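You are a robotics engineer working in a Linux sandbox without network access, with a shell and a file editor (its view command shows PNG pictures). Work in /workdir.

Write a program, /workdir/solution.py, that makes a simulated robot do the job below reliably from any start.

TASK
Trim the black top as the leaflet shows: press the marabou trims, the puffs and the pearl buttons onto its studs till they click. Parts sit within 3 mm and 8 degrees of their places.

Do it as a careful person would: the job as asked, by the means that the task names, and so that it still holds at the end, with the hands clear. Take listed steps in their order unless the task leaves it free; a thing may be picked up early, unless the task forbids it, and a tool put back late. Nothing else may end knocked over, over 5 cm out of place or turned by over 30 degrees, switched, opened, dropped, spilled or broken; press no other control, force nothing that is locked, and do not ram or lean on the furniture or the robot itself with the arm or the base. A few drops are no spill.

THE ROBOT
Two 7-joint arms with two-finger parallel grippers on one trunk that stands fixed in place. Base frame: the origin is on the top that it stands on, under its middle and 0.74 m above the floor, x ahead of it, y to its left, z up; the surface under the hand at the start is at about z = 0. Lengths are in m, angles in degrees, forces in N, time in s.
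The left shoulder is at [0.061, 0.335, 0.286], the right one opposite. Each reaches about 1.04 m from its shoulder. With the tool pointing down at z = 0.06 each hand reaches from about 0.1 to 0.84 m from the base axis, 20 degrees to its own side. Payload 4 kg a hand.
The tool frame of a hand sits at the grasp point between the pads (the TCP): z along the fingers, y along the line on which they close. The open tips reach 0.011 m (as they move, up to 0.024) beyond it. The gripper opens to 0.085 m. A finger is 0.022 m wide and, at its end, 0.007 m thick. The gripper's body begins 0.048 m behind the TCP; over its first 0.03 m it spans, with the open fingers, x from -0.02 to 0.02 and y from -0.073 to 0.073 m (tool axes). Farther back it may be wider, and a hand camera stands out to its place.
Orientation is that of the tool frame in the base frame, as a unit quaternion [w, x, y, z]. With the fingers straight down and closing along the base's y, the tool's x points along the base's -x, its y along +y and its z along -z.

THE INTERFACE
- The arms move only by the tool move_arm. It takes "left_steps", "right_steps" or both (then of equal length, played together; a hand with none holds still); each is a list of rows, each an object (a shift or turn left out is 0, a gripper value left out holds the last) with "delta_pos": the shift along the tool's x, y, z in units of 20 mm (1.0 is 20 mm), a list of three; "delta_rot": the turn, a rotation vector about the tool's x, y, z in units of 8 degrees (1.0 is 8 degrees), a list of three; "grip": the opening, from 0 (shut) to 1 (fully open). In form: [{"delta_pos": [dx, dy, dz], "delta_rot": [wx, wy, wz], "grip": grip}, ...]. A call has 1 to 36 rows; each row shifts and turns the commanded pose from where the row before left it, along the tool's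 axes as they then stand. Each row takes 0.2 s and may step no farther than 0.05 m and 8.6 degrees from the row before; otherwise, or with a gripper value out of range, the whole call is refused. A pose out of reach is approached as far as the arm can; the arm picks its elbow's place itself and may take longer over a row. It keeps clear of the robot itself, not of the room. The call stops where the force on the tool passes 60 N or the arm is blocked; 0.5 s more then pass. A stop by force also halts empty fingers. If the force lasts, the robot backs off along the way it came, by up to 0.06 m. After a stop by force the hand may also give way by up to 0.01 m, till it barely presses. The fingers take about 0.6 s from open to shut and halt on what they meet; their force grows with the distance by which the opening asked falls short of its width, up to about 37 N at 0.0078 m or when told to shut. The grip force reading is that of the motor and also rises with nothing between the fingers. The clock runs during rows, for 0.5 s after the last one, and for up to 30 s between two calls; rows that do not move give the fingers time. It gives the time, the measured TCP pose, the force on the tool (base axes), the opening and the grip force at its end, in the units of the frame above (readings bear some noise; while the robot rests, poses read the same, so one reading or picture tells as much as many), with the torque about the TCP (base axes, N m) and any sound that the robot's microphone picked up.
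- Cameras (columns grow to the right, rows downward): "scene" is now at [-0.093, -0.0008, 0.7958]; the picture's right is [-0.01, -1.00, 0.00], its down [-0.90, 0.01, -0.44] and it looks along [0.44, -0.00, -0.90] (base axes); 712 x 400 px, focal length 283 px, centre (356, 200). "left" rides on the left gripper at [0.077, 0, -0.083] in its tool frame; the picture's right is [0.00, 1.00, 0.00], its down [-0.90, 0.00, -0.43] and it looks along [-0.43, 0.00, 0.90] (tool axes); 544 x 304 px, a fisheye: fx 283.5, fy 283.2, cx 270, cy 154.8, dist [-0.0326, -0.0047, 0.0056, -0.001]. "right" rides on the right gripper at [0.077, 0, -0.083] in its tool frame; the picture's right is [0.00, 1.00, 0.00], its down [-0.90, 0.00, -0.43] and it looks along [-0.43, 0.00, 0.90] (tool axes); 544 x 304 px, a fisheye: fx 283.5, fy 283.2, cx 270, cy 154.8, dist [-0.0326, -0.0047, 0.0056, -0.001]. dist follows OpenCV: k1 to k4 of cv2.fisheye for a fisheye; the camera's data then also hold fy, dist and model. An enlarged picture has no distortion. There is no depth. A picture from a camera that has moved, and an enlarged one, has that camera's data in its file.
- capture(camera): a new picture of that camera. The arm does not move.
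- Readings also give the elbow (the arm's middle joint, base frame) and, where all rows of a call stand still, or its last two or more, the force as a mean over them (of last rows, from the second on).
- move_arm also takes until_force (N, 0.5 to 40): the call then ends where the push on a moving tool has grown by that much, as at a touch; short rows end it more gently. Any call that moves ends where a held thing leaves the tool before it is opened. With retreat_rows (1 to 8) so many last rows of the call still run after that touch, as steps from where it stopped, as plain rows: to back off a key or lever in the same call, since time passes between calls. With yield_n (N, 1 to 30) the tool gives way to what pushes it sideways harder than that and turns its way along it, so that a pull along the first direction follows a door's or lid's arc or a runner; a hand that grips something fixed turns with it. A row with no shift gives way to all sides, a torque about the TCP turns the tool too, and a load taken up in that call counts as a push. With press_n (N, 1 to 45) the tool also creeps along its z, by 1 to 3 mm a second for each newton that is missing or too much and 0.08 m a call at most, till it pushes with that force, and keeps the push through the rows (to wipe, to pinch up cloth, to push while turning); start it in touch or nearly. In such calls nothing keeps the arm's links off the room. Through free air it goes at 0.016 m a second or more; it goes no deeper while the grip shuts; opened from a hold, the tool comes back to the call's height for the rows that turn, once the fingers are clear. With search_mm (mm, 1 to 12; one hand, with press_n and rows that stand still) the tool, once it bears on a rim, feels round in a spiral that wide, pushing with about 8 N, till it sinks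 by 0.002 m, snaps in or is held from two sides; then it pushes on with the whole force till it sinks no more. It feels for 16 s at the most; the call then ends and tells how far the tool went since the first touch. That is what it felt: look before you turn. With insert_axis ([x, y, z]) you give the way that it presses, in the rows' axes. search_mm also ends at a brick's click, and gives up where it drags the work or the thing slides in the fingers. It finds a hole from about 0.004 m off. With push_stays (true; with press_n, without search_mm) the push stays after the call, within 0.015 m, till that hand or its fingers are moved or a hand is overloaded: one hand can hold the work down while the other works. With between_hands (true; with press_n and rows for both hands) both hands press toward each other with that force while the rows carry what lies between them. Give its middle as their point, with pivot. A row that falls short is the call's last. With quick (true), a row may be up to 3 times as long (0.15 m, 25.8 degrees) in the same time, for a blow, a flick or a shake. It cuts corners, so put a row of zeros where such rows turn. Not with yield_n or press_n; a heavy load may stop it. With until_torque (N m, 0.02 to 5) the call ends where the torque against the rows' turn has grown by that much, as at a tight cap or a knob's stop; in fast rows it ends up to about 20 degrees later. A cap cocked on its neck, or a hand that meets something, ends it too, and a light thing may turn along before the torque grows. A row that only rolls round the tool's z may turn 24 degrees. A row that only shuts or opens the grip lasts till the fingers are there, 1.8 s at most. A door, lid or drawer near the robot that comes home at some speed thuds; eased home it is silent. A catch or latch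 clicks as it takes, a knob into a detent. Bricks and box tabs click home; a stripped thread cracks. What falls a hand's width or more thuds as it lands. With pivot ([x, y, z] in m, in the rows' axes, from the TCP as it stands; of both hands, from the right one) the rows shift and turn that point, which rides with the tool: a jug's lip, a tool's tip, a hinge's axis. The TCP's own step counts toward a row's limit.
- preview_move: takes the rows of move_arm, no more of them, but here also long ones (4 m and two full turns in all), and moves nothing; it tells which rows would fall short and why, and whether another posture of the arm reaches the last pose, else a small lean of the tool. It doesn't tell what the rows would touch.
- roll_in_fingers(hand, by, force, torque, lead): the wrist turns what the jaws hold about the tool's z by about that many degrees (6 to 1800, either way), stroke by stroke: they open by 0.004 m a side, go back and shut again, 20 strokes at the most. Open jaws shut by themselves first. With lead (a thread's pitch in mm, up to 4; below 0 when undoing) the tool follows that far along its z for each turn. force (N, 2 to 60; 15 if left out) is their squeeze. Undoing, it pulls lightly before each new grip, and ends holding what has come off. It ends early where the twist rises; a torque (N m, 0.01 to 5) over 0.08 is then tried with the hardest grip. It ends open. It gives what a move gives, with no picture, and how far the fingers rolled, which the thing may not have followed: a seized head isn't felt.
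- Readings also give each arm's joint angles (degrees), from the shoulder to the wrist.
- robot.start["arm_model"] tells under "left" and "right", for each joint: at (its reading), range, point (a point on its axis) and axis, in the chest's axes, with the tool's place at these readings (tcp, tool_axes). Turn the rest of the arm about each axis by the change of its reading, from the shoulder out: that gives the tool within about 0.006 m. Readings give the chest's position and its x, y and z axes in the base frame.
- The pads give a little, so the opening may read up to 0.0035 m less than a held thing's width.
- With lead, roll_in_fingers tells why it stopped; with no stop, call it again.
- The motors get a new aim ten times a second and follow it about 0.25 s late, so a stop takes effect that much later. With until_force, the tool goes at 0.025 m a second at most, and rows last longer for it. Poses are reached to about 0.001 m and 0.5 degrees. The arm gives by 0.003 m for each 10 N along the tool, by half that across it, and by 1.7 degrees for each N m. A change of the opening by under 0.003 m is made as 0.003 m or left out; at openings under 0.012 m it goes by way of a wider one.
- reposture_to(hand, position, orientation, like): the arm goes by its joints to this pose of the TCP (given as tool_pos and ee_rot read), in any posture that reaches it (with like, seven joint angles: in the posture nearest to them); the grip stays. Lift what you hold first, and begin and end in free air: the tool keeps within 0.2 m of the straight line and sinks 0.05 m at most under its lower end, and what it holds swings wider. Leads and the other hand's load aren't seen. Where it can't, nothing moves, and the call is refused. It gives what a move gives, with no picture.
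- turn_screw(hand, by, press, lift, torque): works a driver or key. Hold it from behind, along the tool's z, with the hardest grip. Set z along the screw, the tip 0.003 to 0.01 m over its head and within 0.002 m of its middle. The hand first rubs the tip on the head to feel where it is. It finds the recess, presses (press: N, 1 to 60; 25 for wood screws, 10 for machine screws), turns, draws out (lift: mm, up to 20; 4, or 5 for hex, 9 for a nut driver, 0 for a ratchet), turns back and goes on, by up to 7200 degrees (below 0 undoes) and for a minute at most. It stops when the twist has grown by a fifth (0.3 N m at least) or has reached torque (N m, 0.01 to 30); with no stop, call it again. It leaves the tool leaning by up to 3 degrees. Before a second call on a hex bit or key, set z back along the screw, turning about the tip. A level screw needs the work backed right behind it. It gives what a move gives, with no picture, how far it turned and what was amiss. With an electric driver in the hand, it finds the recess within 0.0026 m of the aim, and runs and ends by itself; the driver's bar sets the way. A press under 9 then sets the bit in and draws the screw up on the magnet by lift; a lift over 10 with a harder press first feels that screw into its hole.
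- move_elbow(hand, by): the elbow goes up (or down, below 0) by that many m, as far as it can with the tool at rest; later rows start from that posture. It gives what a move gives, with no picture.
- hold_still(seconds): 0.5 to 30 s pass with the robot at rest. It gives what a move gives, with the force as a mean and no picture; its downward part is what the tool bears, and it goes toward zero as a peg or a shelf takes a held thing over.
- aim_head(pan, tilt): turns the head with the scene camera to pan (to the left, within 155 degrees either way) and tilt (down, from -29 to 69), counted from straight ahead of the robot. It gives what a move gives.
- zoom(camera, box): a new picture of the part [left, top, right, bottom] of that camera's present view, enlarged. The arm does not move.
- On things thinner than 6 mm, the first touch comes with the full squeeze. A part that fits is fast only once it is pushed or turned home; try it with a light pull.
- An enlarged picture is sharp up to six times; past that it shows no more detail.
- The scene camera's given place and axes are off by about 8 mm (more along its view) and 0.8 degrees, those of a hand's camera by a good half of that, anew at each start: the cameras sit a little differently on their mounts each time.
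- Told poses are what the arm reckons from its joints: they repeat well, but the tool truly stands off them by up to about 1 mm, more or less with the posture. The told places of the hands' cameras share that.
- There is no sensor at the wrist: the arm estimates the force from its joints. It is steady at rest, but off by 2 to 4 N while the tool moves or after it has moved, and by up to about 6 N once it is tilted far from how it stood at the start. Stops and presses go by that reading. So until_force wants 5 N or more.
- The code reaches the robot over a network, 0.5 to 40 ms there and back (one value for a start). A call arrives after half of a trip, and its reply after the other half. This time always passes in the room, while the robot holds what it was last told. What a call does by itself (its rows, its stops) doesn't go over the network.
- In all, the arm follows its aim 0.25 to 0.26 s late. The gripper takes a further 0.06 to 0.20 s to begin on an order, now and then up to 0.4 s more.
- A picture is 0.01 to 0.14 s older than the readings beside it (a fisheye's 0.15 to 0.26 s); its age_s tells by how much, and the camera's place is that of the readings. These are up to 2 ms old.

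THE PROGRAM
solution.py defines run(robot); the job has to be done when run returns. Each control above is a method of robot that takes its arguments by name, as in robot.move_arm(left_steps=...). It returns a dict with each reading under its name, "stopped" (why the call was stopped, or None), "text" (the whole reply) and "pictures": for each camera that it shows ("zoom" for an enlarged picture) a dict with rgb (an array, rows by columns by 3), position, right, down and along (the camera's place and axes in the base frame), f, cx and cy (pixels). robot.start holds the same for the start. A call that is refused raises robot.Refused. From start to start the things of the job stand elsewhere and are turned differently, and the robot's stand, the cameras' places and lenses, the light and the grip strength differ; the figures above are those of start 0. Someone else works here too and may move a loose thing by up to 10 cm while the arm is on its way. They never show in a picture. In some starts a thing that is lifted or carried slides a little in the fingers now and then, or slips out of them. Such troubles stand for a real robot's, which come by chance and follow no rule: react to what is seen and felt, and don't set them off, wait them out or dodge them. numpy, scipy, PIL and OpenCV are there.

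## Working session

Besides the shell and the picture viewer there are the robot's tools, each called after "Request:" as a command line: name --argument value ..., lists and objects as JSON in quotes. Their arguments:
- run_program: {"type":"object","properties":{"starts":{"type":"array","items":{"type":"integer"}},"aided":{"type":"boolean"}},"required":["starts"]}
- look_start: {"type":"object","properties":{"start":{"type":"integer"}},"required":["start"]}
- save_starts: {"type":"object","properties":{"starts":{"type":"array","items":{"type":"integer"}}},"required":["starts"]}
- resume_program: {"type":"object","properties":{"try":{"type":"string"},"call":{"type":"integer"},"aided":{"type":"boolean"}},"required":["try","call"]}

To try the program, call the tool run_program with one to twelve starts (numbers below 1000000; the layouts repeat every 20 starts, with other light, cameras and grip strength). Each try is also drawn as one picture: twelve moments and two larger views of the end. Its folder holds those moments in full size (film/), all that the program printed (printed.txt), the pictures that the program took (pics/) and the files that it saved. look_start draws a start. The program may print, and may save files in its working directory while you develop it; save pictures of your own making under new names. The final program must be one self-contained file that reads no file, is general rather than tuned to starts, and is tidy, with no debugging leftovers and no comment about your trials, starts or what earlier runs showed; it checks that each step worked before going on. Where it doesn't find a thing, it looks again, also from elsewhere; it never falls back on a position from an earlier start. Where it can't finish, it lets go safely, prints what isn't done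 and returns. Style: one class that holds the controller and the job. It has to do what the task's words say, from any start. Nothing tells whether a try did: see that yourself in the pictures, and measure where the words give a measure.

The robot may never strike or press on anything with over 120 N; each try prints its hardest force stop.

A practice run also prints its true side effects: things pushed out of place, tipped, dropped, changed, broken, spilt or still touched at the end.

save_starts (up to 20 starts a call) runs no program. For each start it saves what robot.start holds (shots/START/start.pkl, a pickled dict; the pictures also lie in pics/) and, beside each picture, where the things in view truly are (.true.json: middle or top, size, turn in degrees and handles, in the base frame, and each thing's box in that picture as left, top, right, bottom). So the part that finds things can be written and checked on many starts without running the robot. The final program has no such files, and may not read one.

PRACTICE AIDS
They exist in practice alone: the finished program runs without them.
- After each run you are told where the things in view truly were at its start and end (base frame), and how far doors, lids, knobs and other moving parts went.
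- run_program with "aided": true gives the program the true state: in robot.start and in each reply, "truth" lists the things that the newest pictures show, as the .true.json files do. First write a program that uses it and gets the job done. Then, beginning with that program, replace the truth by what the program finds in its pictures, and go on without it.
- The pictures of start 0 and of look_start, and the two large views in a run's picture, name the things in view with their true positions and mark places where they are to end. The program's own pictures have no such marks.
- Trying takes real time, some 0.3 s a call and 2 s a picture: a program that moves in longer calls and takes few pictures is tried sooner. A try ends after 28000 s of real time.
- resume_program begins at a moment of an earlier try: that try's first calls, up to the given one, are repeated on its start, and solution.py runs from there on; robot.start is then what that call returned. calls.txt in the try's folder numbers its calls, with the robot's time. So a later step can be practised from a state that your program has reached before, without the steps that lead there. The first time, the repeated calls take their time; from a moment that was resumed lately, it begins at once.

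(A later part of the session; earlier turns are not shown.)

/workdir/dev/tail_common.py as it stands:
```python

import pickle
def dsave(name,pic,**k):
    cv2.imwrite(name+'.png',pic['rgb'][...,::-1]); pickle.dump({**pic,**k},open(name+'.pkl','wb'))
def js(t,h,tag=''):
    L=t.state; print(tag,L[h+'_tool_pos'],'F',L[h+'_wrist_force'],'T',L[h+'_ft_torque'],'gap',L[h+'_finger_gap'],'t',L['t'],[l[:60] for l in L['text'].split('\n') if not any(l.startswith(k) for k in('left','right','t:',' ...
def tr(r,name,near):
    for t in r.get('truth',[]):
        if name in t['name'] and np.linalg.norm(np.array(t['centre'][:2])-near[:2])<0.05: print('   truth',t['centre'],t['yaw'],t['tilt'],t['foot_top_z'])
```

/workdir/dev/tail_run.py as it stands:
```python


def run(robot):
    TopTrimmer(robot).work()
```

```bash
cd /workdir; ls; ls src dev runs | head -150; cat dev/build.sh; wc -l src/*
```

```text
__pycache__
dev
pics
runs
shots
solution.py
src
start0
v
dev:
aid_1.py
aid_10.py
aid_2.py
aid_3.py
aid_4.py
aid_5.py
aid_6.py
aid_7.py
aid_8.py
aid_9.py
ba.py
base.py
build.sh
ed.py
kin.py
off.py
old_5_plan.py
ortho.py
sheet.py
src_v1
src_v2
src_v3
sum.py
t1.py
t10.py
t11.py
t12.py
t13.py
t14.py
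t15.py
t16.py
t17.py
t18.py
t19.py
t2.py
t3.py
t4.py
t5.py
t6.py
t7.py
t8.py
t9.py
tail_common.py
tail_run.py
tile.py
vw.py

runs:
002_start1
003_start0
004_start0
005_start0
006_start0
007_start0
008_start0
009_start0
009_start1
009_start11
009_start12
009_start14
009_start17
009_start2
009_start3
009_start5
009_start7
010_start3
011_start0
011_start1
011_start11
011_start3
012_start1
013_start0
013_start1
013_start11
013_start12
013_start14
013_start3
013_start7
013_start9
014_start3
015_start12
016_start12
017_start12
018_start13
018_start14
018_start3
018_start9
019_start0
019_start1
019_start11
019_start12
019_start3
019_start9
020_start11
020_start14
020_start3
020_start9
021_start11
021_start14
021_start3
021_start9
022_start0
022_start11
022_start5
022_start7
023_start0
023_start5
023_start7
024_start0
024_start11
024_start5
024_start7
025_start11
025_start12
025_start16
025_start2
025_start3
025_start4
025_start6
025_start9

src:
0_head.py
1_kin.py
2_move.py
3_see.py
4_parts.py
5_plan.py
6_hand.py
7_stray.py
8_job.py
#!/bin/sh
# build.sh [tail]: solution.py from src (+ logging and an experiment tail); no argument = the final program
cd /workdir
if [ -n "$1" ]; then cat src/*.py dev/tail_common.py dev/aid_7.py $1 > solution.py; else cat src/*.py dev/tail_run.py > solution.py; fi
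python3 -m py_compile solution.py
  145 src/0_head.py
  139 src/1_kin.py
  134 src/2_move.py
  195 src/3_see.py
  333 src/4_parts.py
  177 src/5_plan.py
  213 src/6_hand.py
  224 src/7_stray.py
   70 src/8_job.py
 1630 total
```

```bash
cd /workdir; cat src/0_head.py src/1_kin.py src/2_move.py
```

```text
"""Trims the black top: buttons, white trims, black trims and puffs, in the leaflet's order."""
import itertools
import re
from dataclasses import dataclass, replace
from types import SimpleNamespace

import cv2
import numpy as np
from scipy import ndimage
from scipy.optimize import least_squares
from scipy.spatial.transform import Rotation

HANDS = ("left", "right")
UP = np.array([0.0, 0.0, 1.0])

# The kit. The board's frame lies in the middle of the studs, x toward the straps.
ROW = (-0.155, -0.079, -0.038, 0.038, 0.079, 0.155)
STUDS = np.array([(0.0735, y) for y in ROW] + [(-0.1097, y) for y in ROW]
                 + [(0.0235, 0), (-0.0196, 0), (-0.0627, 0), (0.1385, -0.095), (0.1385, 0.095)])
PLACES = {"button": [(0.0235, 0), (-0.0196, 0), (-0.0627, 0)],
          "white trim": [(0.0735, -0.117), (0.0735, 0), (0.0735, 0.117)],
          "black trim": [(-0.1097, 0.117), (-0.1097, 0), (-0.1097, -0.117)],
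          "puff": [(0.1385, -0.095), (0.1385, 0.095)]}
SEAT_Z = 0.0237  # the foot of a part that sits on its stud before it clicks
STUD_Z = 0.0225
STUD_RADIUS = 0.0065
TOP_MIDDLE, TOP_HALF = np.array([-0.018, 0.0]), np.array([0.105, 0.175])

BOARD_MIDDLE, BOARD_HALF = np.array([0.015, 0.0]), np.array([0.149, 0.204])
BOARD_Z = 0.0215
CUP_MIDDLE, CUP_HALF = np.array([0.012, 0.089, BOARD_Z]), np.array([0.041, 0.059, 0.0135])
BRACKET_MIDDLE, BRACKET_HALF = np.array([-0.003, 0.218, 0.003]), np.array([0.013, 0.014, 0.004])
TABLE_FRONT, TABLE_RIGHT = -0.42, -0.6
LEAFLET_FOOT, LEAFLET_RIDGE = np.array([0.0965, 0.21, 0.0]), np.array([0.055, 0.21, 0.265])

# Each kind of part: half its length between the round ends, its outline as (radius, height), the height of its
# waist, how far above its foot the finger tips stay, where its sockets lie along it, the height at which it is
# carried, and the hand's leans before and after turning it when it has toppled.
TRIM = SimpleNamespace(
    half=0.045, radius=0.011, outline=((0.009, 0.001), (0.011, 0.006), (0.011, 0.011), (0.008, 0.016), (0.003, 0.019)),
    waist=0.008, spare=0.0035, sockets=(-0.038, 0.038), cover=0.6, carry=0.048)
BUTTON = SimpleNamespace(
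    half=0.0, radius=0.01, outline=((0.0096, 0.0), (0.0096, 0.0095), (0.004, 0.013)),
    body=((0.0098, 0.0), (0.0098, 0.0095)), cap=((0.008, 0.0095), (0.006, 0.0118), (0.002, 0.013)),
    waist=0.005, spare=0.002, sockets=(0.0,), cover=0.1, carry=0.046, leans=((40, 40), (30, 50), (50, 30), (20, 60)))
PUFF = SimpleNamespace(
    half=0.0, radius=0.017,
    outline=((0.011, 0.001), (0.016, 0.007), (0.017, 0.013), (0.015, 0.02), (0.01, 0.026), (0.004, 0.028)),
    body=((0.011, 0.002), (0.016, 0.007), (0.0175, 0.014), (0.015, 0.021), (0.01, 0.026), (0.004, 0.028)),
    cap=((0.01, 0.0), (0.01, 0.002)),
    waist=0.012, spare=0.005, sockets=(0.0,), cover=0.5, carry=0.057, leans=((45, 45), (35, 55), (55, 35), (25, 65), (38, 38)))
KINDS = {"button": BUTTON, "white trim": TRIM, "black trim": TRIM, "puff": PUFF}
# Weights of log red, green and blue by which each kind stands out from the table by about 4.
CONTRAST = {"button": (6, 0, -6), "white trim": (-32, 0, 32), "black trim": (-1, -1, -1), "puff": (12, -12, 0)}

# The robot.
MAST = (((0, 0, 0), (0, 0, 0.03), 0.058), ((0, 0, 0), (0, 0, 0.3), 0.04), ((-0.02, 0, 0.3), (-0.12, 0, 0.8), 0.06))
FULL_GAP = 0.085
TIP = 0.024
WIDE = (-0.7, -0.55, 0.7, 0.3)
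CLOSE = (-0.53, -0.55, 0.53, 0.53)
HAND_CAMERA = np.array([0.077, 0.0, -0.083])
HOVER = 0.075
RELEASE = 0.008
KEEP = 0.02
JOINT_MARGIN = np.radians([12, 6, 12, 3, 12, 6, 12])


@dataclass(eq=False)
class Part:
    """A part, or a place for one: the middle of its foot, its heading, how much of it was seen, and its tilt.

    The tilt (None if unknown) is about the part's length, or toward the heading for a round part.
    """
    kind: str
    pos: np.ndarray
    yaw: float = 0.0
    whole: float = 1.0
    tilt: float = 0.0


def turn(axis, degrees):
    """Rotation matrix about the x, y or z axis."""
    return Rotation.from_euler(axis, degrees, degrees=True).as_matrix()


def pointing_down(yaw, pitch=0.0, roll=0.0):
    """Tool orientation; the hand's camera lies toward the heading `yaw`."""
    return turn("z", yaw) @ np.diag([1.0, -1.0, -1.0]) @ turn("y", pitch) @ turn("x", roll)


def drawn_back(pos, rot, distance):
    """A tool pose drawn back along the fingers, and raised if they lean far."""
    return pos - distance * rot[:, 2] + UP * distance * max(0.85 + rot[2, 2], 0), rot


def heading(vector):
    return np.degrees(np.arctan2(vector[1], vector[0]))


def wrap(angle, period=360.0):
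    return (angle + period / 2) % period - period / 2


def to_segment(points, a, b):
    """Distance of each point from the segment a-b."""
    a, b = np.asarray(a, float), np.asarray(b, float)
    share = np.clip((points - a) @ (b - a) / max((b - a) @ (b - a), 1e-12), 0, 1)
    return np.linalg.norm(points - a - share[..., None] * (b - a), axis=-1)


def beyond(excess):
    """Distance from a box, given by how far each coordinate lies beyond the box's faces."""
    return np.linalg.norm(np.maximum(excess, 0), axis=-1) + np.minimum(excess.max(axis=-1), 0)


def corners(middle, half):
    return middle + np.array(list(itertools.product((-1, 1), repeat=len(half)))) * half


def lattice(xs, ys, z=0.0):
    """A level grid of points."""
    return np.stack(np.meshgrid(xs, ys, [z], indexing="ij"), axis=-1)[:, :, 0]


class TopTrimmer:
    def __init__(self, robot):
        self.robot = robot
        self.state = robot.start
        self.arms = {hand: self.read_arm_model(hand) for hand in HANDS}
        self.mount = {camera: np.zeros(6) for camera in HANDS + ("scene",)}
        self.board = None
        self.room = None
        self.scene_view = None
        self.table_tint = {}
        self.parts = []
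        self.places = []
        self.placed = []
        self.overview = []
        self.before = []
        self.misses = []
        self.dropped = set()
        self.astray = False
        self.fast = False
        self.resting = {}

    # ------------------------------------------------------------------ kinematics

    def read_arm_model(self, hand):
        model = self.robot.start["arm_model"][hand]
        chest = np.array(self.robot.start["chest position"])
        chest_axes = np.array(self.robot.start["chest axes"]).T
        axes = np.array(model["axis"]) @ chest_axes.T
        axes /= np.linalg.norm(axes, axis=1)[:, None]
        cross = np.array([np.cross(np.eye(3), axis) for axis in axes])
        points = np.array(model["point"]) @ chest_axes.T + chest
        tcp = chest_axes @ model["tcp"] + chest
        return SimpleNamespace(
            at=np.radians(model["at"]), limits=np.radians(model["range"]), axes=axes,
            cross=cross, cross2=cross @ cross, points=points, tcp=tcp,
            tool=chest_axes @ np.array(model["tool_axes"]).T,
            shoulder=np.r_[points[0, :2], points[1, 2]],
            upper=np.linalg.norm(points[3] - points[1]), fore=np.linalg.norm(points[5] - points[3]),
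            wrist=np.linalg.norm(tcp - points[5]))

    def forward(self, hand, q):
        """Tool position and orientation, and the joints' points and axes."""
        arm = self.arms[hand]
        change = (q - arm.at)[:, None, None]
        turns = np.eye(3) + np.sin(change) * arm.cross + (1 - np.cos(change)) * arm.cross2
        rot, shift = np.eye(3), np.zeros(3)
        points, axes = np.empty((7, 3)), np.empty((7, 3))
        for i in range(7):
            points[i], axes[i] = rot @ arm.points[i] + shift, rot @ arm.axes[i]
            rot = rot @ turns[i]
            shift = points[i] - rot @ arm.points[i]
        return rot @ arm.tcp + shift, rot @ arm.tool, points, axes

    def follow(self, hand, q, pos, rot, rounds=6):
        """The joints after the least motion from q to a nearby pose, or None if out of range."""
        for _ in range(rounds):
            now, now_rot, points, axes = self.forward(hand, q)
            error = np.r_[pos - now, cv2.Rodrigues(rot @ now_rot.T)[0].ravel()]
            if np.linalg.norm(error) < 1e-3:
                limits = self.arms[hand].limits
                inside = (q > limits[:, 0] + JOINT_MARGIN) & (q < limits[:, 1] - JOINT_MARGIN)
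                return q if inside.all() else None
            jacobian = np.vstack([np.cross(axes, now - points).T, axes.T])
            step = jacobian.T @ np.linalg.solve(jacobian @ jacobian.T + 1e-6 * np.eye(6), error)
            q = q + step * min(1.0, 0.3 / np.abs(step).max())
        return None

    def posture(self, hand, pos, rot):
        """Joints for a tool pose with the elbow up, or None if there are none."""
        arm = self.arms[hand]
        reach = pos - arm.wrist * rot[:, 2] - arm.shoulder
        span = np.linalg.norm(reach)
        if not arm.upper - arm.fore + 0.1 < span < arm.upper + arm.fore - 0.012:
            return None
        bearing = np.arctan2(reach[1], reach[0])
        outward = np.array([np.cos(bearing), np.sin(bearing), 0.0])
        q = np.zeros(7)
        q[0] = bearing * arm.axes[0, 2]
        q[1] = np.arccos(reach[2] / span) - np.arccos(
            (arm.upper ** 2 + span ** 2 - arm.fore ** 2) / (2 * arm.upper * span))
        q[3] = np.arccos((span ** 2 - arm.upper ** 2 - arm.fore ** 2) / (2 * arm.upper * arm.fore))
        q[5] = np.pi - np.arctan2(rot[:, 2] @ outward, -rot[2, 2]) - q[1] - q[3]
        _, unrolled, _, axes = self.forward(hand, q)
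        q[6] = np.arctan2(np.cross(unrolled[:, 0], rot[:, 0]) @ axes[6], unrolled[:, 0] @ rot[:, 0])
        return self.follow(hand, q, pos, rot, rounds=14)

    def joints(self, hand):
        return np.radians(self.state[hand + "_joint angles"])

    def pose(self, hand):
        w, x, y, z = self.state[hand + "_ee_rot"]
        return np.array(self.state[hand + "_tool_pos"]), Rotation.from_quat([x, y, z, w]).as_matrix()

    def gap(self, hand):
        return self.state[hand + "_finger_gap"]

    # ------------------------------------------------------------------ clearances

    @staticmethod
    def hand_balls(pos, rot, gap):
        """Balls (x, y, z, radius) that cover the gripper, its camera and the wrist."""
        half = gap / 2
        side = [(x, half + 0.004, z, 0.004) for x in (-0.007, 0.007) for z in (0.020, 0.011)]
        side += [(x, y, z, r) for x in (-0.007, 0.007) for y, z, r in (
            (half + 0.011, 0.0, 0.008), (half + 0.026, -0.02, 0.012), (0.052 + 0.12 * gap, -0.05, 0.013))]
        side += [(0, 0.046, -0.072, 0.022), (0.05, 0.022, -0.16, 0.028)]
        middle = [(0, 0, -0.07, 0.03), (0, 0, -0.10, 0.04), (0, 0, -0.13, 0.04), (0, 0, -0.17, 0.042),
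                  (0, 0, -0.21, 0.042), (0.083, 0, -0.097, 0.028), (0.05, 0, -0.11, 0.025)]
        balls = np.array(side + [(x, -y, z, r) for x, y, z, r in side] + middle)
        balls[:, :3] = balls[:, :3] @ rot.T + pos
        return balls

    def arm_balls(self, hand, q):
        """Balls that cover the upper arm, and those that cover the forearm."""
        pos, _, points, _ = self.forward(hand, q)
        upper = np.linspace(np.r_[points[1], 0.06], np.r_[points[3], 0.06], 9)
        fore = np.linspace(np.r_[points[3], 0.055], np.r_[points[5], 0.05], 7)
        wrist = np.r_[0.8 * points[5] + 0.2 * pos, 0.048]
        return upper, np.vstack([fore, wrist])

    def robot_balls(self, hand, q):
        """Balls that cover one arm in posture q."""
        return np.vstack([*self.arm_balls(hand, q), self.hand_balls(*self.forward(hand, q)[:2], self.gap(hand))])

    def leaflet_clearance(self, points):
        """Distance of each point from the leaflet, a wedge that leans back toward the wall."""
        x, y, yaw = self.room.leaflet
        local = (points - [x, y, 0.0]) @ turn("z", yaw)
        slope = LEAFLET_RIDGE - LEAFLET_FOOT * [-1, 1, 1]
        before = (local - LEAFLET_RIDGE) @ [-slope[2], 0, slope[0]] / np.linalg.norm(slope)
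        return beyond(np.stack([np.abs(local[..., 1]) - LEAFLET_FOOT[1],
                                np.maximum(before, local[..., 2] - LEAFLET_RIDGE[2])], axis=-1))

    def room_clearance(self, points):
        """Distance of each point from the walls, the leaflet, the head's mast and the arms' bases."""
        room = self.room
        leaflet = self.leaflet_clearance(points)
        bases = [to_segment(points, arm.shoulder * [1, 1, 0], arm.shoulder) - 0.05 for arm in self.arms.values()]
        mast = [to_segment(points, a, b) - radius for a, b, radius in MAST]
        return np.minimum.reduce([room.back - points[:, 0], room.left - points[:, 1], leaflet, *bases, *mast])

    def clearance(self, hand, q, gap, other):
        """The least room that an arm has in posture q; `other` are the other arm's balls."""
        pos, rot, _, _ = self.forward(hand, q)
        upper, fore = self.arm_balls(hand, q)
        gripper = self.hand_balls(pos, rot, gap)
        balls = np.vstack([upper[4:], fore, gripper])
        gaps = [(self.room_clearance(balls[:, :3]) - balls[:, 3]).min()]
        for ours, theirs, keep in ((balls, other, 0.03), (gripper, upper, 0.0)):
            apart = np.linalg.norm(ours[:, None, :3] - theirs[:, :3], axis=2) - ours[:, 3:] - theirs[:, 3]
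            gaps.append(apart.min() - keep)
        return min(gaps)

    def nearer_hands(self, spot):
        return sorted(HANDS, key=lambda hand: np.linalg.norm(self.arms[hand].shoulder - spot))

    @staticmethod
    def other(hand):
        return HANDS[1 - HANDS.index(hand)]

    # ------------------------------------------------------------------ motion

    def call(self, control, **arguments):
        """Runs a control, and listens for a stud that snaps shut or pops open."""
        self.state = getattr(self.robot, control)(**arguments)
        heard = " ".join(line for line in self.state["text"].splitlines() if line.startswith("heard"))
        for sound in re.findall("snap|click|pop", heard):
            self.fast = sound != "pop"
        return self.state

    def play(self, hand, rows, **options):
        """Plays rows; returns why they were stopped, or None."""
        for first in range(0, len(rows), 36):
            if self.call("move_arm", **{hand + "_steps": rows[first:first + 36]}, **options)["stopped"]:
                return self.state["stopped"]
        return None

    @staticmethod
    def line(start, end, step=0.03, degrees=7.0):
        """Poses along the straight way between two poses, without the first."""
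        rotvec = Rotation.from_matrix(start[1].T @ end[1]).as_rotvec()
        count = int(np.ceil(max(np.linalg.norm(end[0] - start[0]) / step,
                                np.degrees(np.linalg.norm(rotvec)) / degrees, 1)))
        return [(start[0] + (end[0] - start[0]) * share, start[1] @ Rotation.from_rotvec(rotvec * share).as_matrix())
                for share in np.arange(1, count + 1) / count]

    def rows(self, hand, poses):
        """The rows that lead from the present pose through these."""
        poses = [self.pose(hand)] + poses
        return [{"delta_pos": (a[1].T @ (b[0] - a[0]) / 0.02).tolist(),
                 "delta_rot": (Rotation.from_matrix(a[1].T @ b[1]).as_rotvec(degrees=True) / 8).tolist()}
                for a, b in zip(poses, poses[1:])]

    def move(self, hand, pos, rot, step=0.03, **options):
        return self.play(hand, self.rows(hand, self.line(self.pose(hand), (pos, rot), step)), **options)

    def feel(self, hand, pos, rot, step=0.001):
        """Moves toward a pose till the tool meets something; returns whether it did.

        The force reading wanders, so a stop counts only once the tool gets no farther.
        """
        last = None
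        while self.move(hand, pos, rot, step, until_force=5):
            here = self.pose(hand)[0]
            if np.linalg.norm(self.state[hand + "_wrist_force"]) > 10 or (
                    last is not None and np.linalg.norm(here - last) < 0.0007):
                return True
            last = here
        return False

    def set_gap(self, hand, gap):
        self.play(hand, [{"grip": float(np.clip(gap / FULL_GAP, 0, 1))}])

    def trace(self, hand, q, poses, gap, keep, load=None):
        """The posture of an arm that has followed poses from posture q; None if it can't with `keep` to spare.

        `load` are points of a held part in the tool's frame; with one, more room is kept away from the way's ends.
        """
        for pos, rot in poses:
            extra = 0.0
            if load is not None:
                extra = 0.2 * min(np.linalg.norm((pos - end[0])[:2]) for end in (poses[0], poses[-1]))
                if self.room_clearance(load @ rot.T + pos).min() < min(extra - 0.002, KEEP):
                    return None
            q = self.follow(hand, q, pos, rot)
            if q is None or self.clearance(hand, q, gap, self.resting[self.other(hand)]) < min(keep + extra, KEEP):
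                return None
        return q

    def swing_clearance(self, hand, start, end, other):
        """The least clearance on the way from one posture to another, joint by joint."""
        count = int(np.abs(end - start).max() / 0.06) + 2
        least = np.inf
        for q in np.linspace(start, end, count)[1:]:
            lowest = self.hand_balls(*self.forward(hand, q)[:2], self.gap(hand))[:, 2].min()
            least = min(least, self.clearance(hand, q, self.gap(hand), other), lowest - 0.03)
            if least < 0:
                break
        return least

    def swing_routes(self, hand, start, goal):
        """Series of postures that may lead from one to another: straight, through high ones, through scattered ones."""
        yield [goal]
        highs = [self.posture(hand, self.arms[hand].shoulder + [radius, 0, -0.05], pointing_down(0))
                 for radius in (0.36, 0.28)]
        middle = (start[0] + goal[0]) / 2
        for high, bearings in itertools.product(highs, (
                (middle, middle), (start[0], goal[0]), (start[0], start[0]), (goal[0], goal[0]), (0.0, 0.0))):
            yield [np.r_[bearing, high[1:6], q[6]] for bearing, q in zip(bearings, (start, goal))] + [goal]
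        limits, chance = self.arms[hand].limits, np.random.default_rng(0)
        for _ in range(300):
            shares = chance.random((2, 7))
            vias = [np.r_[q[0], highs[0][1:6], q[6]] * share + q * (1 - share) for q, share in zip((start, goal), shares)]
            vias = np.clip(vias + chance.normal(0, 0.2, (2, 7)), limits[:, 0] + JOINT_MARGIN, limits[:, 1] - JOINT_MARGIN)
            yield [*vias, goal]

    def swing(self, hand, goal):
        """Takes an empty hand to a posture by its joints."""
        start, other = self.joints(hand), self.robot_balls(self.other(hand), self.joints(self.other(hand)))
        wanted = min([0.025] + [0.8 * self.clearance(hand, q, self.gap(hand), other) for q in (start, goal)])
        for route in self.swing_routes(hand, start, goal):
            if all(self.swing_clearance(hand, a, b, other) >= wanted for a, b in zip([start] + route, route)):
                for q in route:
                    self.reposture(hand, q)
                return
        raise RuntimeError(f"the {hand} arm finds no way")

    def reposture(self, hand, q):
        """Goes to a posture, in halves if the whole way is refused."""
        pos, rot, _, _ = self.forward(hand, q)
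        x, y, z, w = Rotation.from_matrix(rot).as_quat()
        try:
            self.call("reposture_to", hand=hand, position=pos.tolist(), orientation=[w, x, y, z],
                      like=np.degrees(q).tolist())
        except self.robot.Refused as refusal:
            if np.abs(q - self.joints(hand)).max() < 0.6:
                raise RuntimeError(f"the {hand} arm can't take a posture: {refusal}") from None
            self.reposture(hand, (q + self.joints(hand)) / 2)
            self.reposture(hand, q)
        if self.state["stopped"]:
            raise RuntimeError(f"the {hand} arm was stopped on its way")

    def note(self, text):
        print(f"[{self.state['t']:6.1f} s] {text}")

    def attempt(self, step, *arguments):
        """Does a step; returns whether it went through, and tells why if it didn't."""
        try:
            step(*arguments)
        except Exception as mishap:
            self.note(mishap)
            return False
        return True
```

```bash
cd /workdir; cat src/6_hand.py src/8_job.py
```

```text
    # ------------------------------------------------------------------ handling

    def held_part(self, hand, grasp):
        """Where the part in a hand is, by the tool's pose."""
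        pos, rot = self.pose(hand)
        facing = rot @ grasp.rot.T
        return Part(grasp.kind, pos - facing @ grasp.pos, heading(facing[:, 0]))

    def holds(self, hand):
        return self.gap(hand) > 0.008

    def withdraw(self, hand, distance=HOVER):
        """Draws a hand back along its fingers."""
        self.move(hand, *drawn_back(*self.pose(hand), distance))

    def let_go(self, hand, kind):
        self.set_gap(hand, 2 * KINDS[kind].radius + RELEASE)
        self.withdraw(hand)

    def lose(self, kind, how):
        """Notes that a part lies nobody knows where or which way up, and ends the step."""
        self.dropped.add(kind)
        self.astray = True
        raise RuntimeError(f"the {kind} {how}")

    def sight(self, hand, expected, reach=0.012):
        """A part as the hand above it sees it. One that has gone astray may be taken unseen."""
        self.note_parts(self.look(hand, CLOSE))
        self.parts = [part for part in self.parts if part is not expected]
        for part in self.loose(expected.kind):
            swivel = wrap(part.yaw - expected.yaw, 180) if KINDS[part.kind].half else 0.0
            if np.linalg.norm(part.pos - expected.pos) < reach and abs(swivel) < 1000 * reach:
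                part.yaw = expected.yaw + swivel
                return part
        if not self.astray:
            raise RuntimeError(f"the {expected.kind} isn't seen where it lay")
        return expected

    def grip(self, hand, grasp, part, stop):
        """Goes down round a part and shuts the fingers; returns what went wrong, or None."""
        pos, rot = self.tool_at(grasp, stop)
        self.move(hand, *drawn_back(pos, rot, 0.035))
        if self.feel(hand, pos + UP * 0.003 * bool(grasp.roll), rot, 0.004) and (self.pose(hand)[0] - pos)[2] > 0.004:
            return "the fingers met something on their way round"
        if part.tilt == 0 and not (np.abs(self.held_ends(self.look(hand, CLOSE), self.held_part(hand, grasp))) < 0.004).any():
            return "the fingers aren't round"
        if grasp.roll:
            # The lower finger rises as it shuts, unless it bears on the table.
            self.feel(hand, pos - UP * 0.003, rot)
        self.set_gap(hand, 0)
        if not self.holds(hand) or self.gap(hand) > 2 * KINDS[part.kind].radius + 0.004:
            return "the fingers didn't get"
        return None

    def pick(self, plan):
        """Grips the plan's part; returns the stop at which it is held."""
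        hand, grasp, kind = plan.hand, plan.grasp, plan.part.kind
        self.misses.append((hand, *self.tool_at(grasp, np.r_[plan.part.pos, plan.pick.yaw])))
        self.park(self.other(hand))
        self.set_gap(hand, grasp.gap)
        self.swing(hand, plan.pick.hover)
        part = self.sight(hand, plan.part)
        if plan.part.tilt and np.linalg.norm(part.pos - plan.part.pos) < 0.006:
            part.pos = plan.part.pos
        stop = np.r_[part.pos, plan.pick.yaw + part.yaw - plan.part.yaw]
        if not self.fingers_fit(self.tool_at(grasp, stop), grasp.gap, part):
            raise RuntimeError(f"there is no room for the fingers beside the {kind}")
        trouble = self.grip(hand, grasp, part, stop)
        if trouble:
            self.set_gap(hand, grasp.gap)
            self.withdraw(hand)
            self.note_parts(self.look(hand, WIDE))
            raise RuntimeError(f"{trouble} the {kind}")
        self.misses.pop()
        self.parts = [other for other in self.parts if other is not part]
        held = self.held_part(hand, grasp)
        return np.r_[held.pos[:2], stop[2], stop[3] + wrap(held.yaw - stop[3])]

    def check_hold(self, hand, grasp):
        """Ends the step, with the hand clear, if the part has slipped out of it."""
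        if not self.holds(hand):
            self.withdraw(hand, 0.05)
            self.lose(grasp.kind, "has slipped out of the fingers")

    def carry(self, hand, grasp, poses):
        """Carries the held part through these poses, or sets it down where the arm is stopped."""
        if self.play(hand, self.rows(hand, poses)):
            self.call("hold_still", seconds=0.5)
            if self.holds(hand):
                self.set_down(hand, grasp, 0.06)
                self.lose(grasp.kind, "was set down where the arm was stopped")
        self.check_hold(hand, grasp)

    def set_down(self, hand, grasp, depth):
        """Lowers the held part till it stands, by `depth` at the most, and lets go of it."""
        pos, rot = self.pose(hand)
        self.feel(hand, pos - UP * depth, rot, 0.002)
        self.check_hold(hand, grasp)
        self.let_go(hand, grasp.kind)

    def sight_studs(self, hand, place):
        """Where a place lies by the studs near it, as the hand above it sees them; from the side if they are hidden."""
        pos, rot = self.pose(hand)
        aside = rot[:, 1] * [1, 1, 0] * 0.025 * np.sign(rot[:, 1] @ (self.from_board((0, 0)) - pos))
        offsets, weights = [np.zeros(3)], [40.0]
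        for again in (False, True):
            if again:
                self.move(hand, pos + aside, rot)
            view = self.look(hand, WIDE)
            pixels, which = self.match_studs(view, 0.005)
            expected = self.from_board(STUDS[which], STUD_Z)
            offsets += list(self.on_level(view, pixels, STUD_Z) - expected)
            weights += list(1 / (0.06 ** 2 + np.sum((expected - place.pos) ** 2, axis=1)))
            if sum(weights) > 180:
                break
        return place.pos + np.average(offsets, axis=0, weights=weights)

    def press(self, hand, force, **options):
        """Presses straight down, giving way sideways unless told otherwise."""
        options = options or {"yield_n": 3}
        self.play(hand, [{}] * 6, press_n=force, insert_axis=(self.pose(hand)[1].T @ -UP).tolist(), **options)

    def push_home(self, hand, pos, first):
        """Presses ever harder till it clicks, as long as the tool stays near a position; then eases off."""
        for force in (*range(first, 46, 10), None):
            off = self.pose(hand)[0] - pos
            if self.fast or np.linalg.norm(off[:2]) > 0.006 or off[2] < -0.003:
                break
            if force:
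                self.press(hand, force)
            else:
                self.move(hand, self.pose(hand)[0] - UP * 0.002, self.pose(hand)[1])
        self.press(hand, 5)

    def seat(self, hand, grasp, stop):
        """Feels the held part onto its studs and presses it; returns whether it sits on them, fast or not.

        A part that slides off a stud is set on again, a little against the way it slid.
        """
        pos, rot = self.tool_at(grasp, stop)
        self.fast = False
        aim = pos
        for _ in range(3):
            self.carry(hand, grasp, [(np.r_[aim[:2], self.pose(hand)[0][2]], rot)])
            if not self.feel(hand, aim + UP * 0.009, rot, 0.004):
                self.feel(hand, aim - UP * 0.005, rot)
            if self.holds(hand) and 0.0013 < (self.pose(hand)[0] - pos)[2] < 0.007:
                self.press(hand, 15, search_mm=4)
            if self.holds(hand) and (self.pose(hand)[0] - pos)[2] < 0.007:
                self.push_home(hand, pos, 15)
            off = self.pose(hand)[0] - pos
            if self.fast or not self.holds(hand) or (off[2] < -0.002 and np.linalg.norm(off[:2]) < 0.005):
                return True
            self.carry(hand, grasp, [(self.pose(hand)[0] + UP * 0.012, rot), (pos + off * [1, 1, 0] + UP * 0.022, rot)])
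            aim = aim - 0.0025 * off * [1, 1, 0] / np.linalg.norm(off[:2]).clip(0.002)
        return False

    def tamp(self, hand, grasp, stop):
        """Presses a part that sits on its studs with the shut finger tips, over each socket."""
        poses = self.tamping_poses(grasp, stop)
        here, rot = self.pose(hand)
        level = max(here[2], poses[0][0][2] + 0.008)
        self.move(hand, np.r_[here[:2], level], rot)
        self.set_gap(hand, 0)
        for pos, rot in poses:
            self.move(hand, np.r_[pos[:2], level], rot)
            self.feel(hand, pos - UP * 0.004, rot)
            if abs((self.pose(hand)[0] - pos)[2]) > 0.003:
                self.fast = False
                break
            if self.fast:
                self.press(hand, 35)
            self.push_home(hand, pos, 25)
            self.move(hand, np.r_[self.pose(hand)[0][:2], level], rot)

    def fasten(self, hand, grasp, place, stop, offset):
        """Fastens the part that is held above a place, `offset` along it from the grasp; returns whether it let go."""
        stop = np.r_[self.sight_studs(hand, place), stop[3]]
        if not self.seat(hand, grasp, stop - np.r_[turn("z", stop[3])[:, 0] * offset, 0]):
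            return False
        if self.holds(hand):
            self.set_gap(hand, 2 * KINDS[grasp.kind].radius + RELEASE)
        if not self.fast or len(KINDS[grasp.kind].sockets) > 1:
            self.tamp(hand, grasp, stop)
        self.withdraw(hand)
        if not self.fast:
            self.lose(grasp.kind, "hasn't clicked")
        self.placed.append(place)
        return True

    def carry_out(self, plan):
        """Takes a part to the plan's target: onto its studs, or to a spot of the table."""
        hand, grasp, target = plan.hand, plan.grasp, plan.target
        start, end = self.pick(plan), np.r_[target.pos, plan.put.yaw]
        ends = self.held_ends(self.look(hand, CLOSE), self.held_part(hand, grasp)) if target in self.places else [0.0]
        stops = self.route(hand, self.joints(hand), grasp, start, end, 0.6 * plan.keep)
        if not stops or not np.isfinite(ends).any():
            self.misses.append((hand, *self.pose(hand)))
            self.let_go(hand, grasp.kind)
            self.parts.append(plan.part)
            raise RuntimeError(f"the {grasp.kind} can't be carried in this grip")
        self.carry(hand, grasp, self.way(grasp, stops))
        if target in self.places:
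            if self.fasten(hand, grasp, target, end, np.nanmean(ends)):
                return
            self.note(f"the {grasp.kind} won't go on, and goes back for a new grip")
            self.carry(hand, grasp, self.way(grasp, [np.r_[self.held_part(hand, grasp).pos, end[3]]] + stops[:0:-1]))
            self.dropped.add(grasp.kind)
            target = replace(plan.part, tilt=None)
        self.set_down(hand, grasp, stops[-1][2] + 0.001)
        self.parts.append(replace(target, tilt=0.0 if target.tilt == 0 else None))
        self.astray = False

    # ------------------------------------------------------------------ the job

    def get_bearings(self):
        """Measures the board, the cameras, the leaflet and the walls."""
        self.find_board()
        self.guess_room()
        self.park(*HANDS)
        boards = []
        for hand in HANDS:
            self.calibrate(hand)
            boards.append(self.board)
            self.park(hand)
        self.board = np.mean(boards, axis=0)
        self.guess_room()
        self.measure_room()
        self.places = [Part(kind, self.from_board(spot, SEAT_Z), self.board[2] + 90)
                       for kind, spots in PLACES.items() for spot in spots]

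    def advance(self, place):
        """Does the next thing that is needed to get a part onto a place."""
        kind = place.kind
        if self.astray or not self.loose(kind):
            self.survey()
            stray = self.find_stray(kind)
            self.astray = stray is not None
            if stray:
                return self.rescue(stray)
        if not self.loose(kind):
            self.search(kind)
        standing = [part for part in self.loose(kind) if part.tilt == 0]
        if standing:
            return self.carry_out(self.make_plan(standing, place))
        if not self.loose(kind):
            raise RuntimeError(f"no loose {kind} can be found")
        return self.stand_up(self.loose(kind)[0])

    def recover(self, kind):
        """After a mishap: sets down what a hand still holds, lifts the hands clear and looks over the table."""
        for hand in HANDS:
            pos, rot = self.pose(hand)
            if self.holds(hand) and self.state[hand + "_grip_force"] > 10:
                self.feel(hand, np.r_[pos[:2], TIP], rot, 0.002)
                self.let_go(hand, kind)
                self.dropped.add(kind)
                self.astray = True
            elif pos[2] < 0.08:
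                self.withdraw(hand)
        self.survey()

    def fill(self, place):
        """Works at a place till a part has clicked onto it, or too much has gone wrong."""
        self.survey()
        self.before, self.misses, mishaps = self.overview, [], 0
        for _ in range(30):
            if not self.attempt(self.advance, place):
                self.attempt(self.recover, place.kind)
                mishaps += 1
            if place in self.placed or mishaps > 10:
                break

    def work(self):
        if self.attempt(self.get_bearings):
            for place in self.places:
                self.attempt(self.fill, place)
            self.attempt(self.park, *HANDS)
        missing = [kind for kind, spots in PLACES.items() for _ in spots]
        for place in self.placed:
            missing.remove(place.kind)
        print(f"Not done: {', '.join(missing)}." if missing else "All parts have clicked onto their studs.")
```

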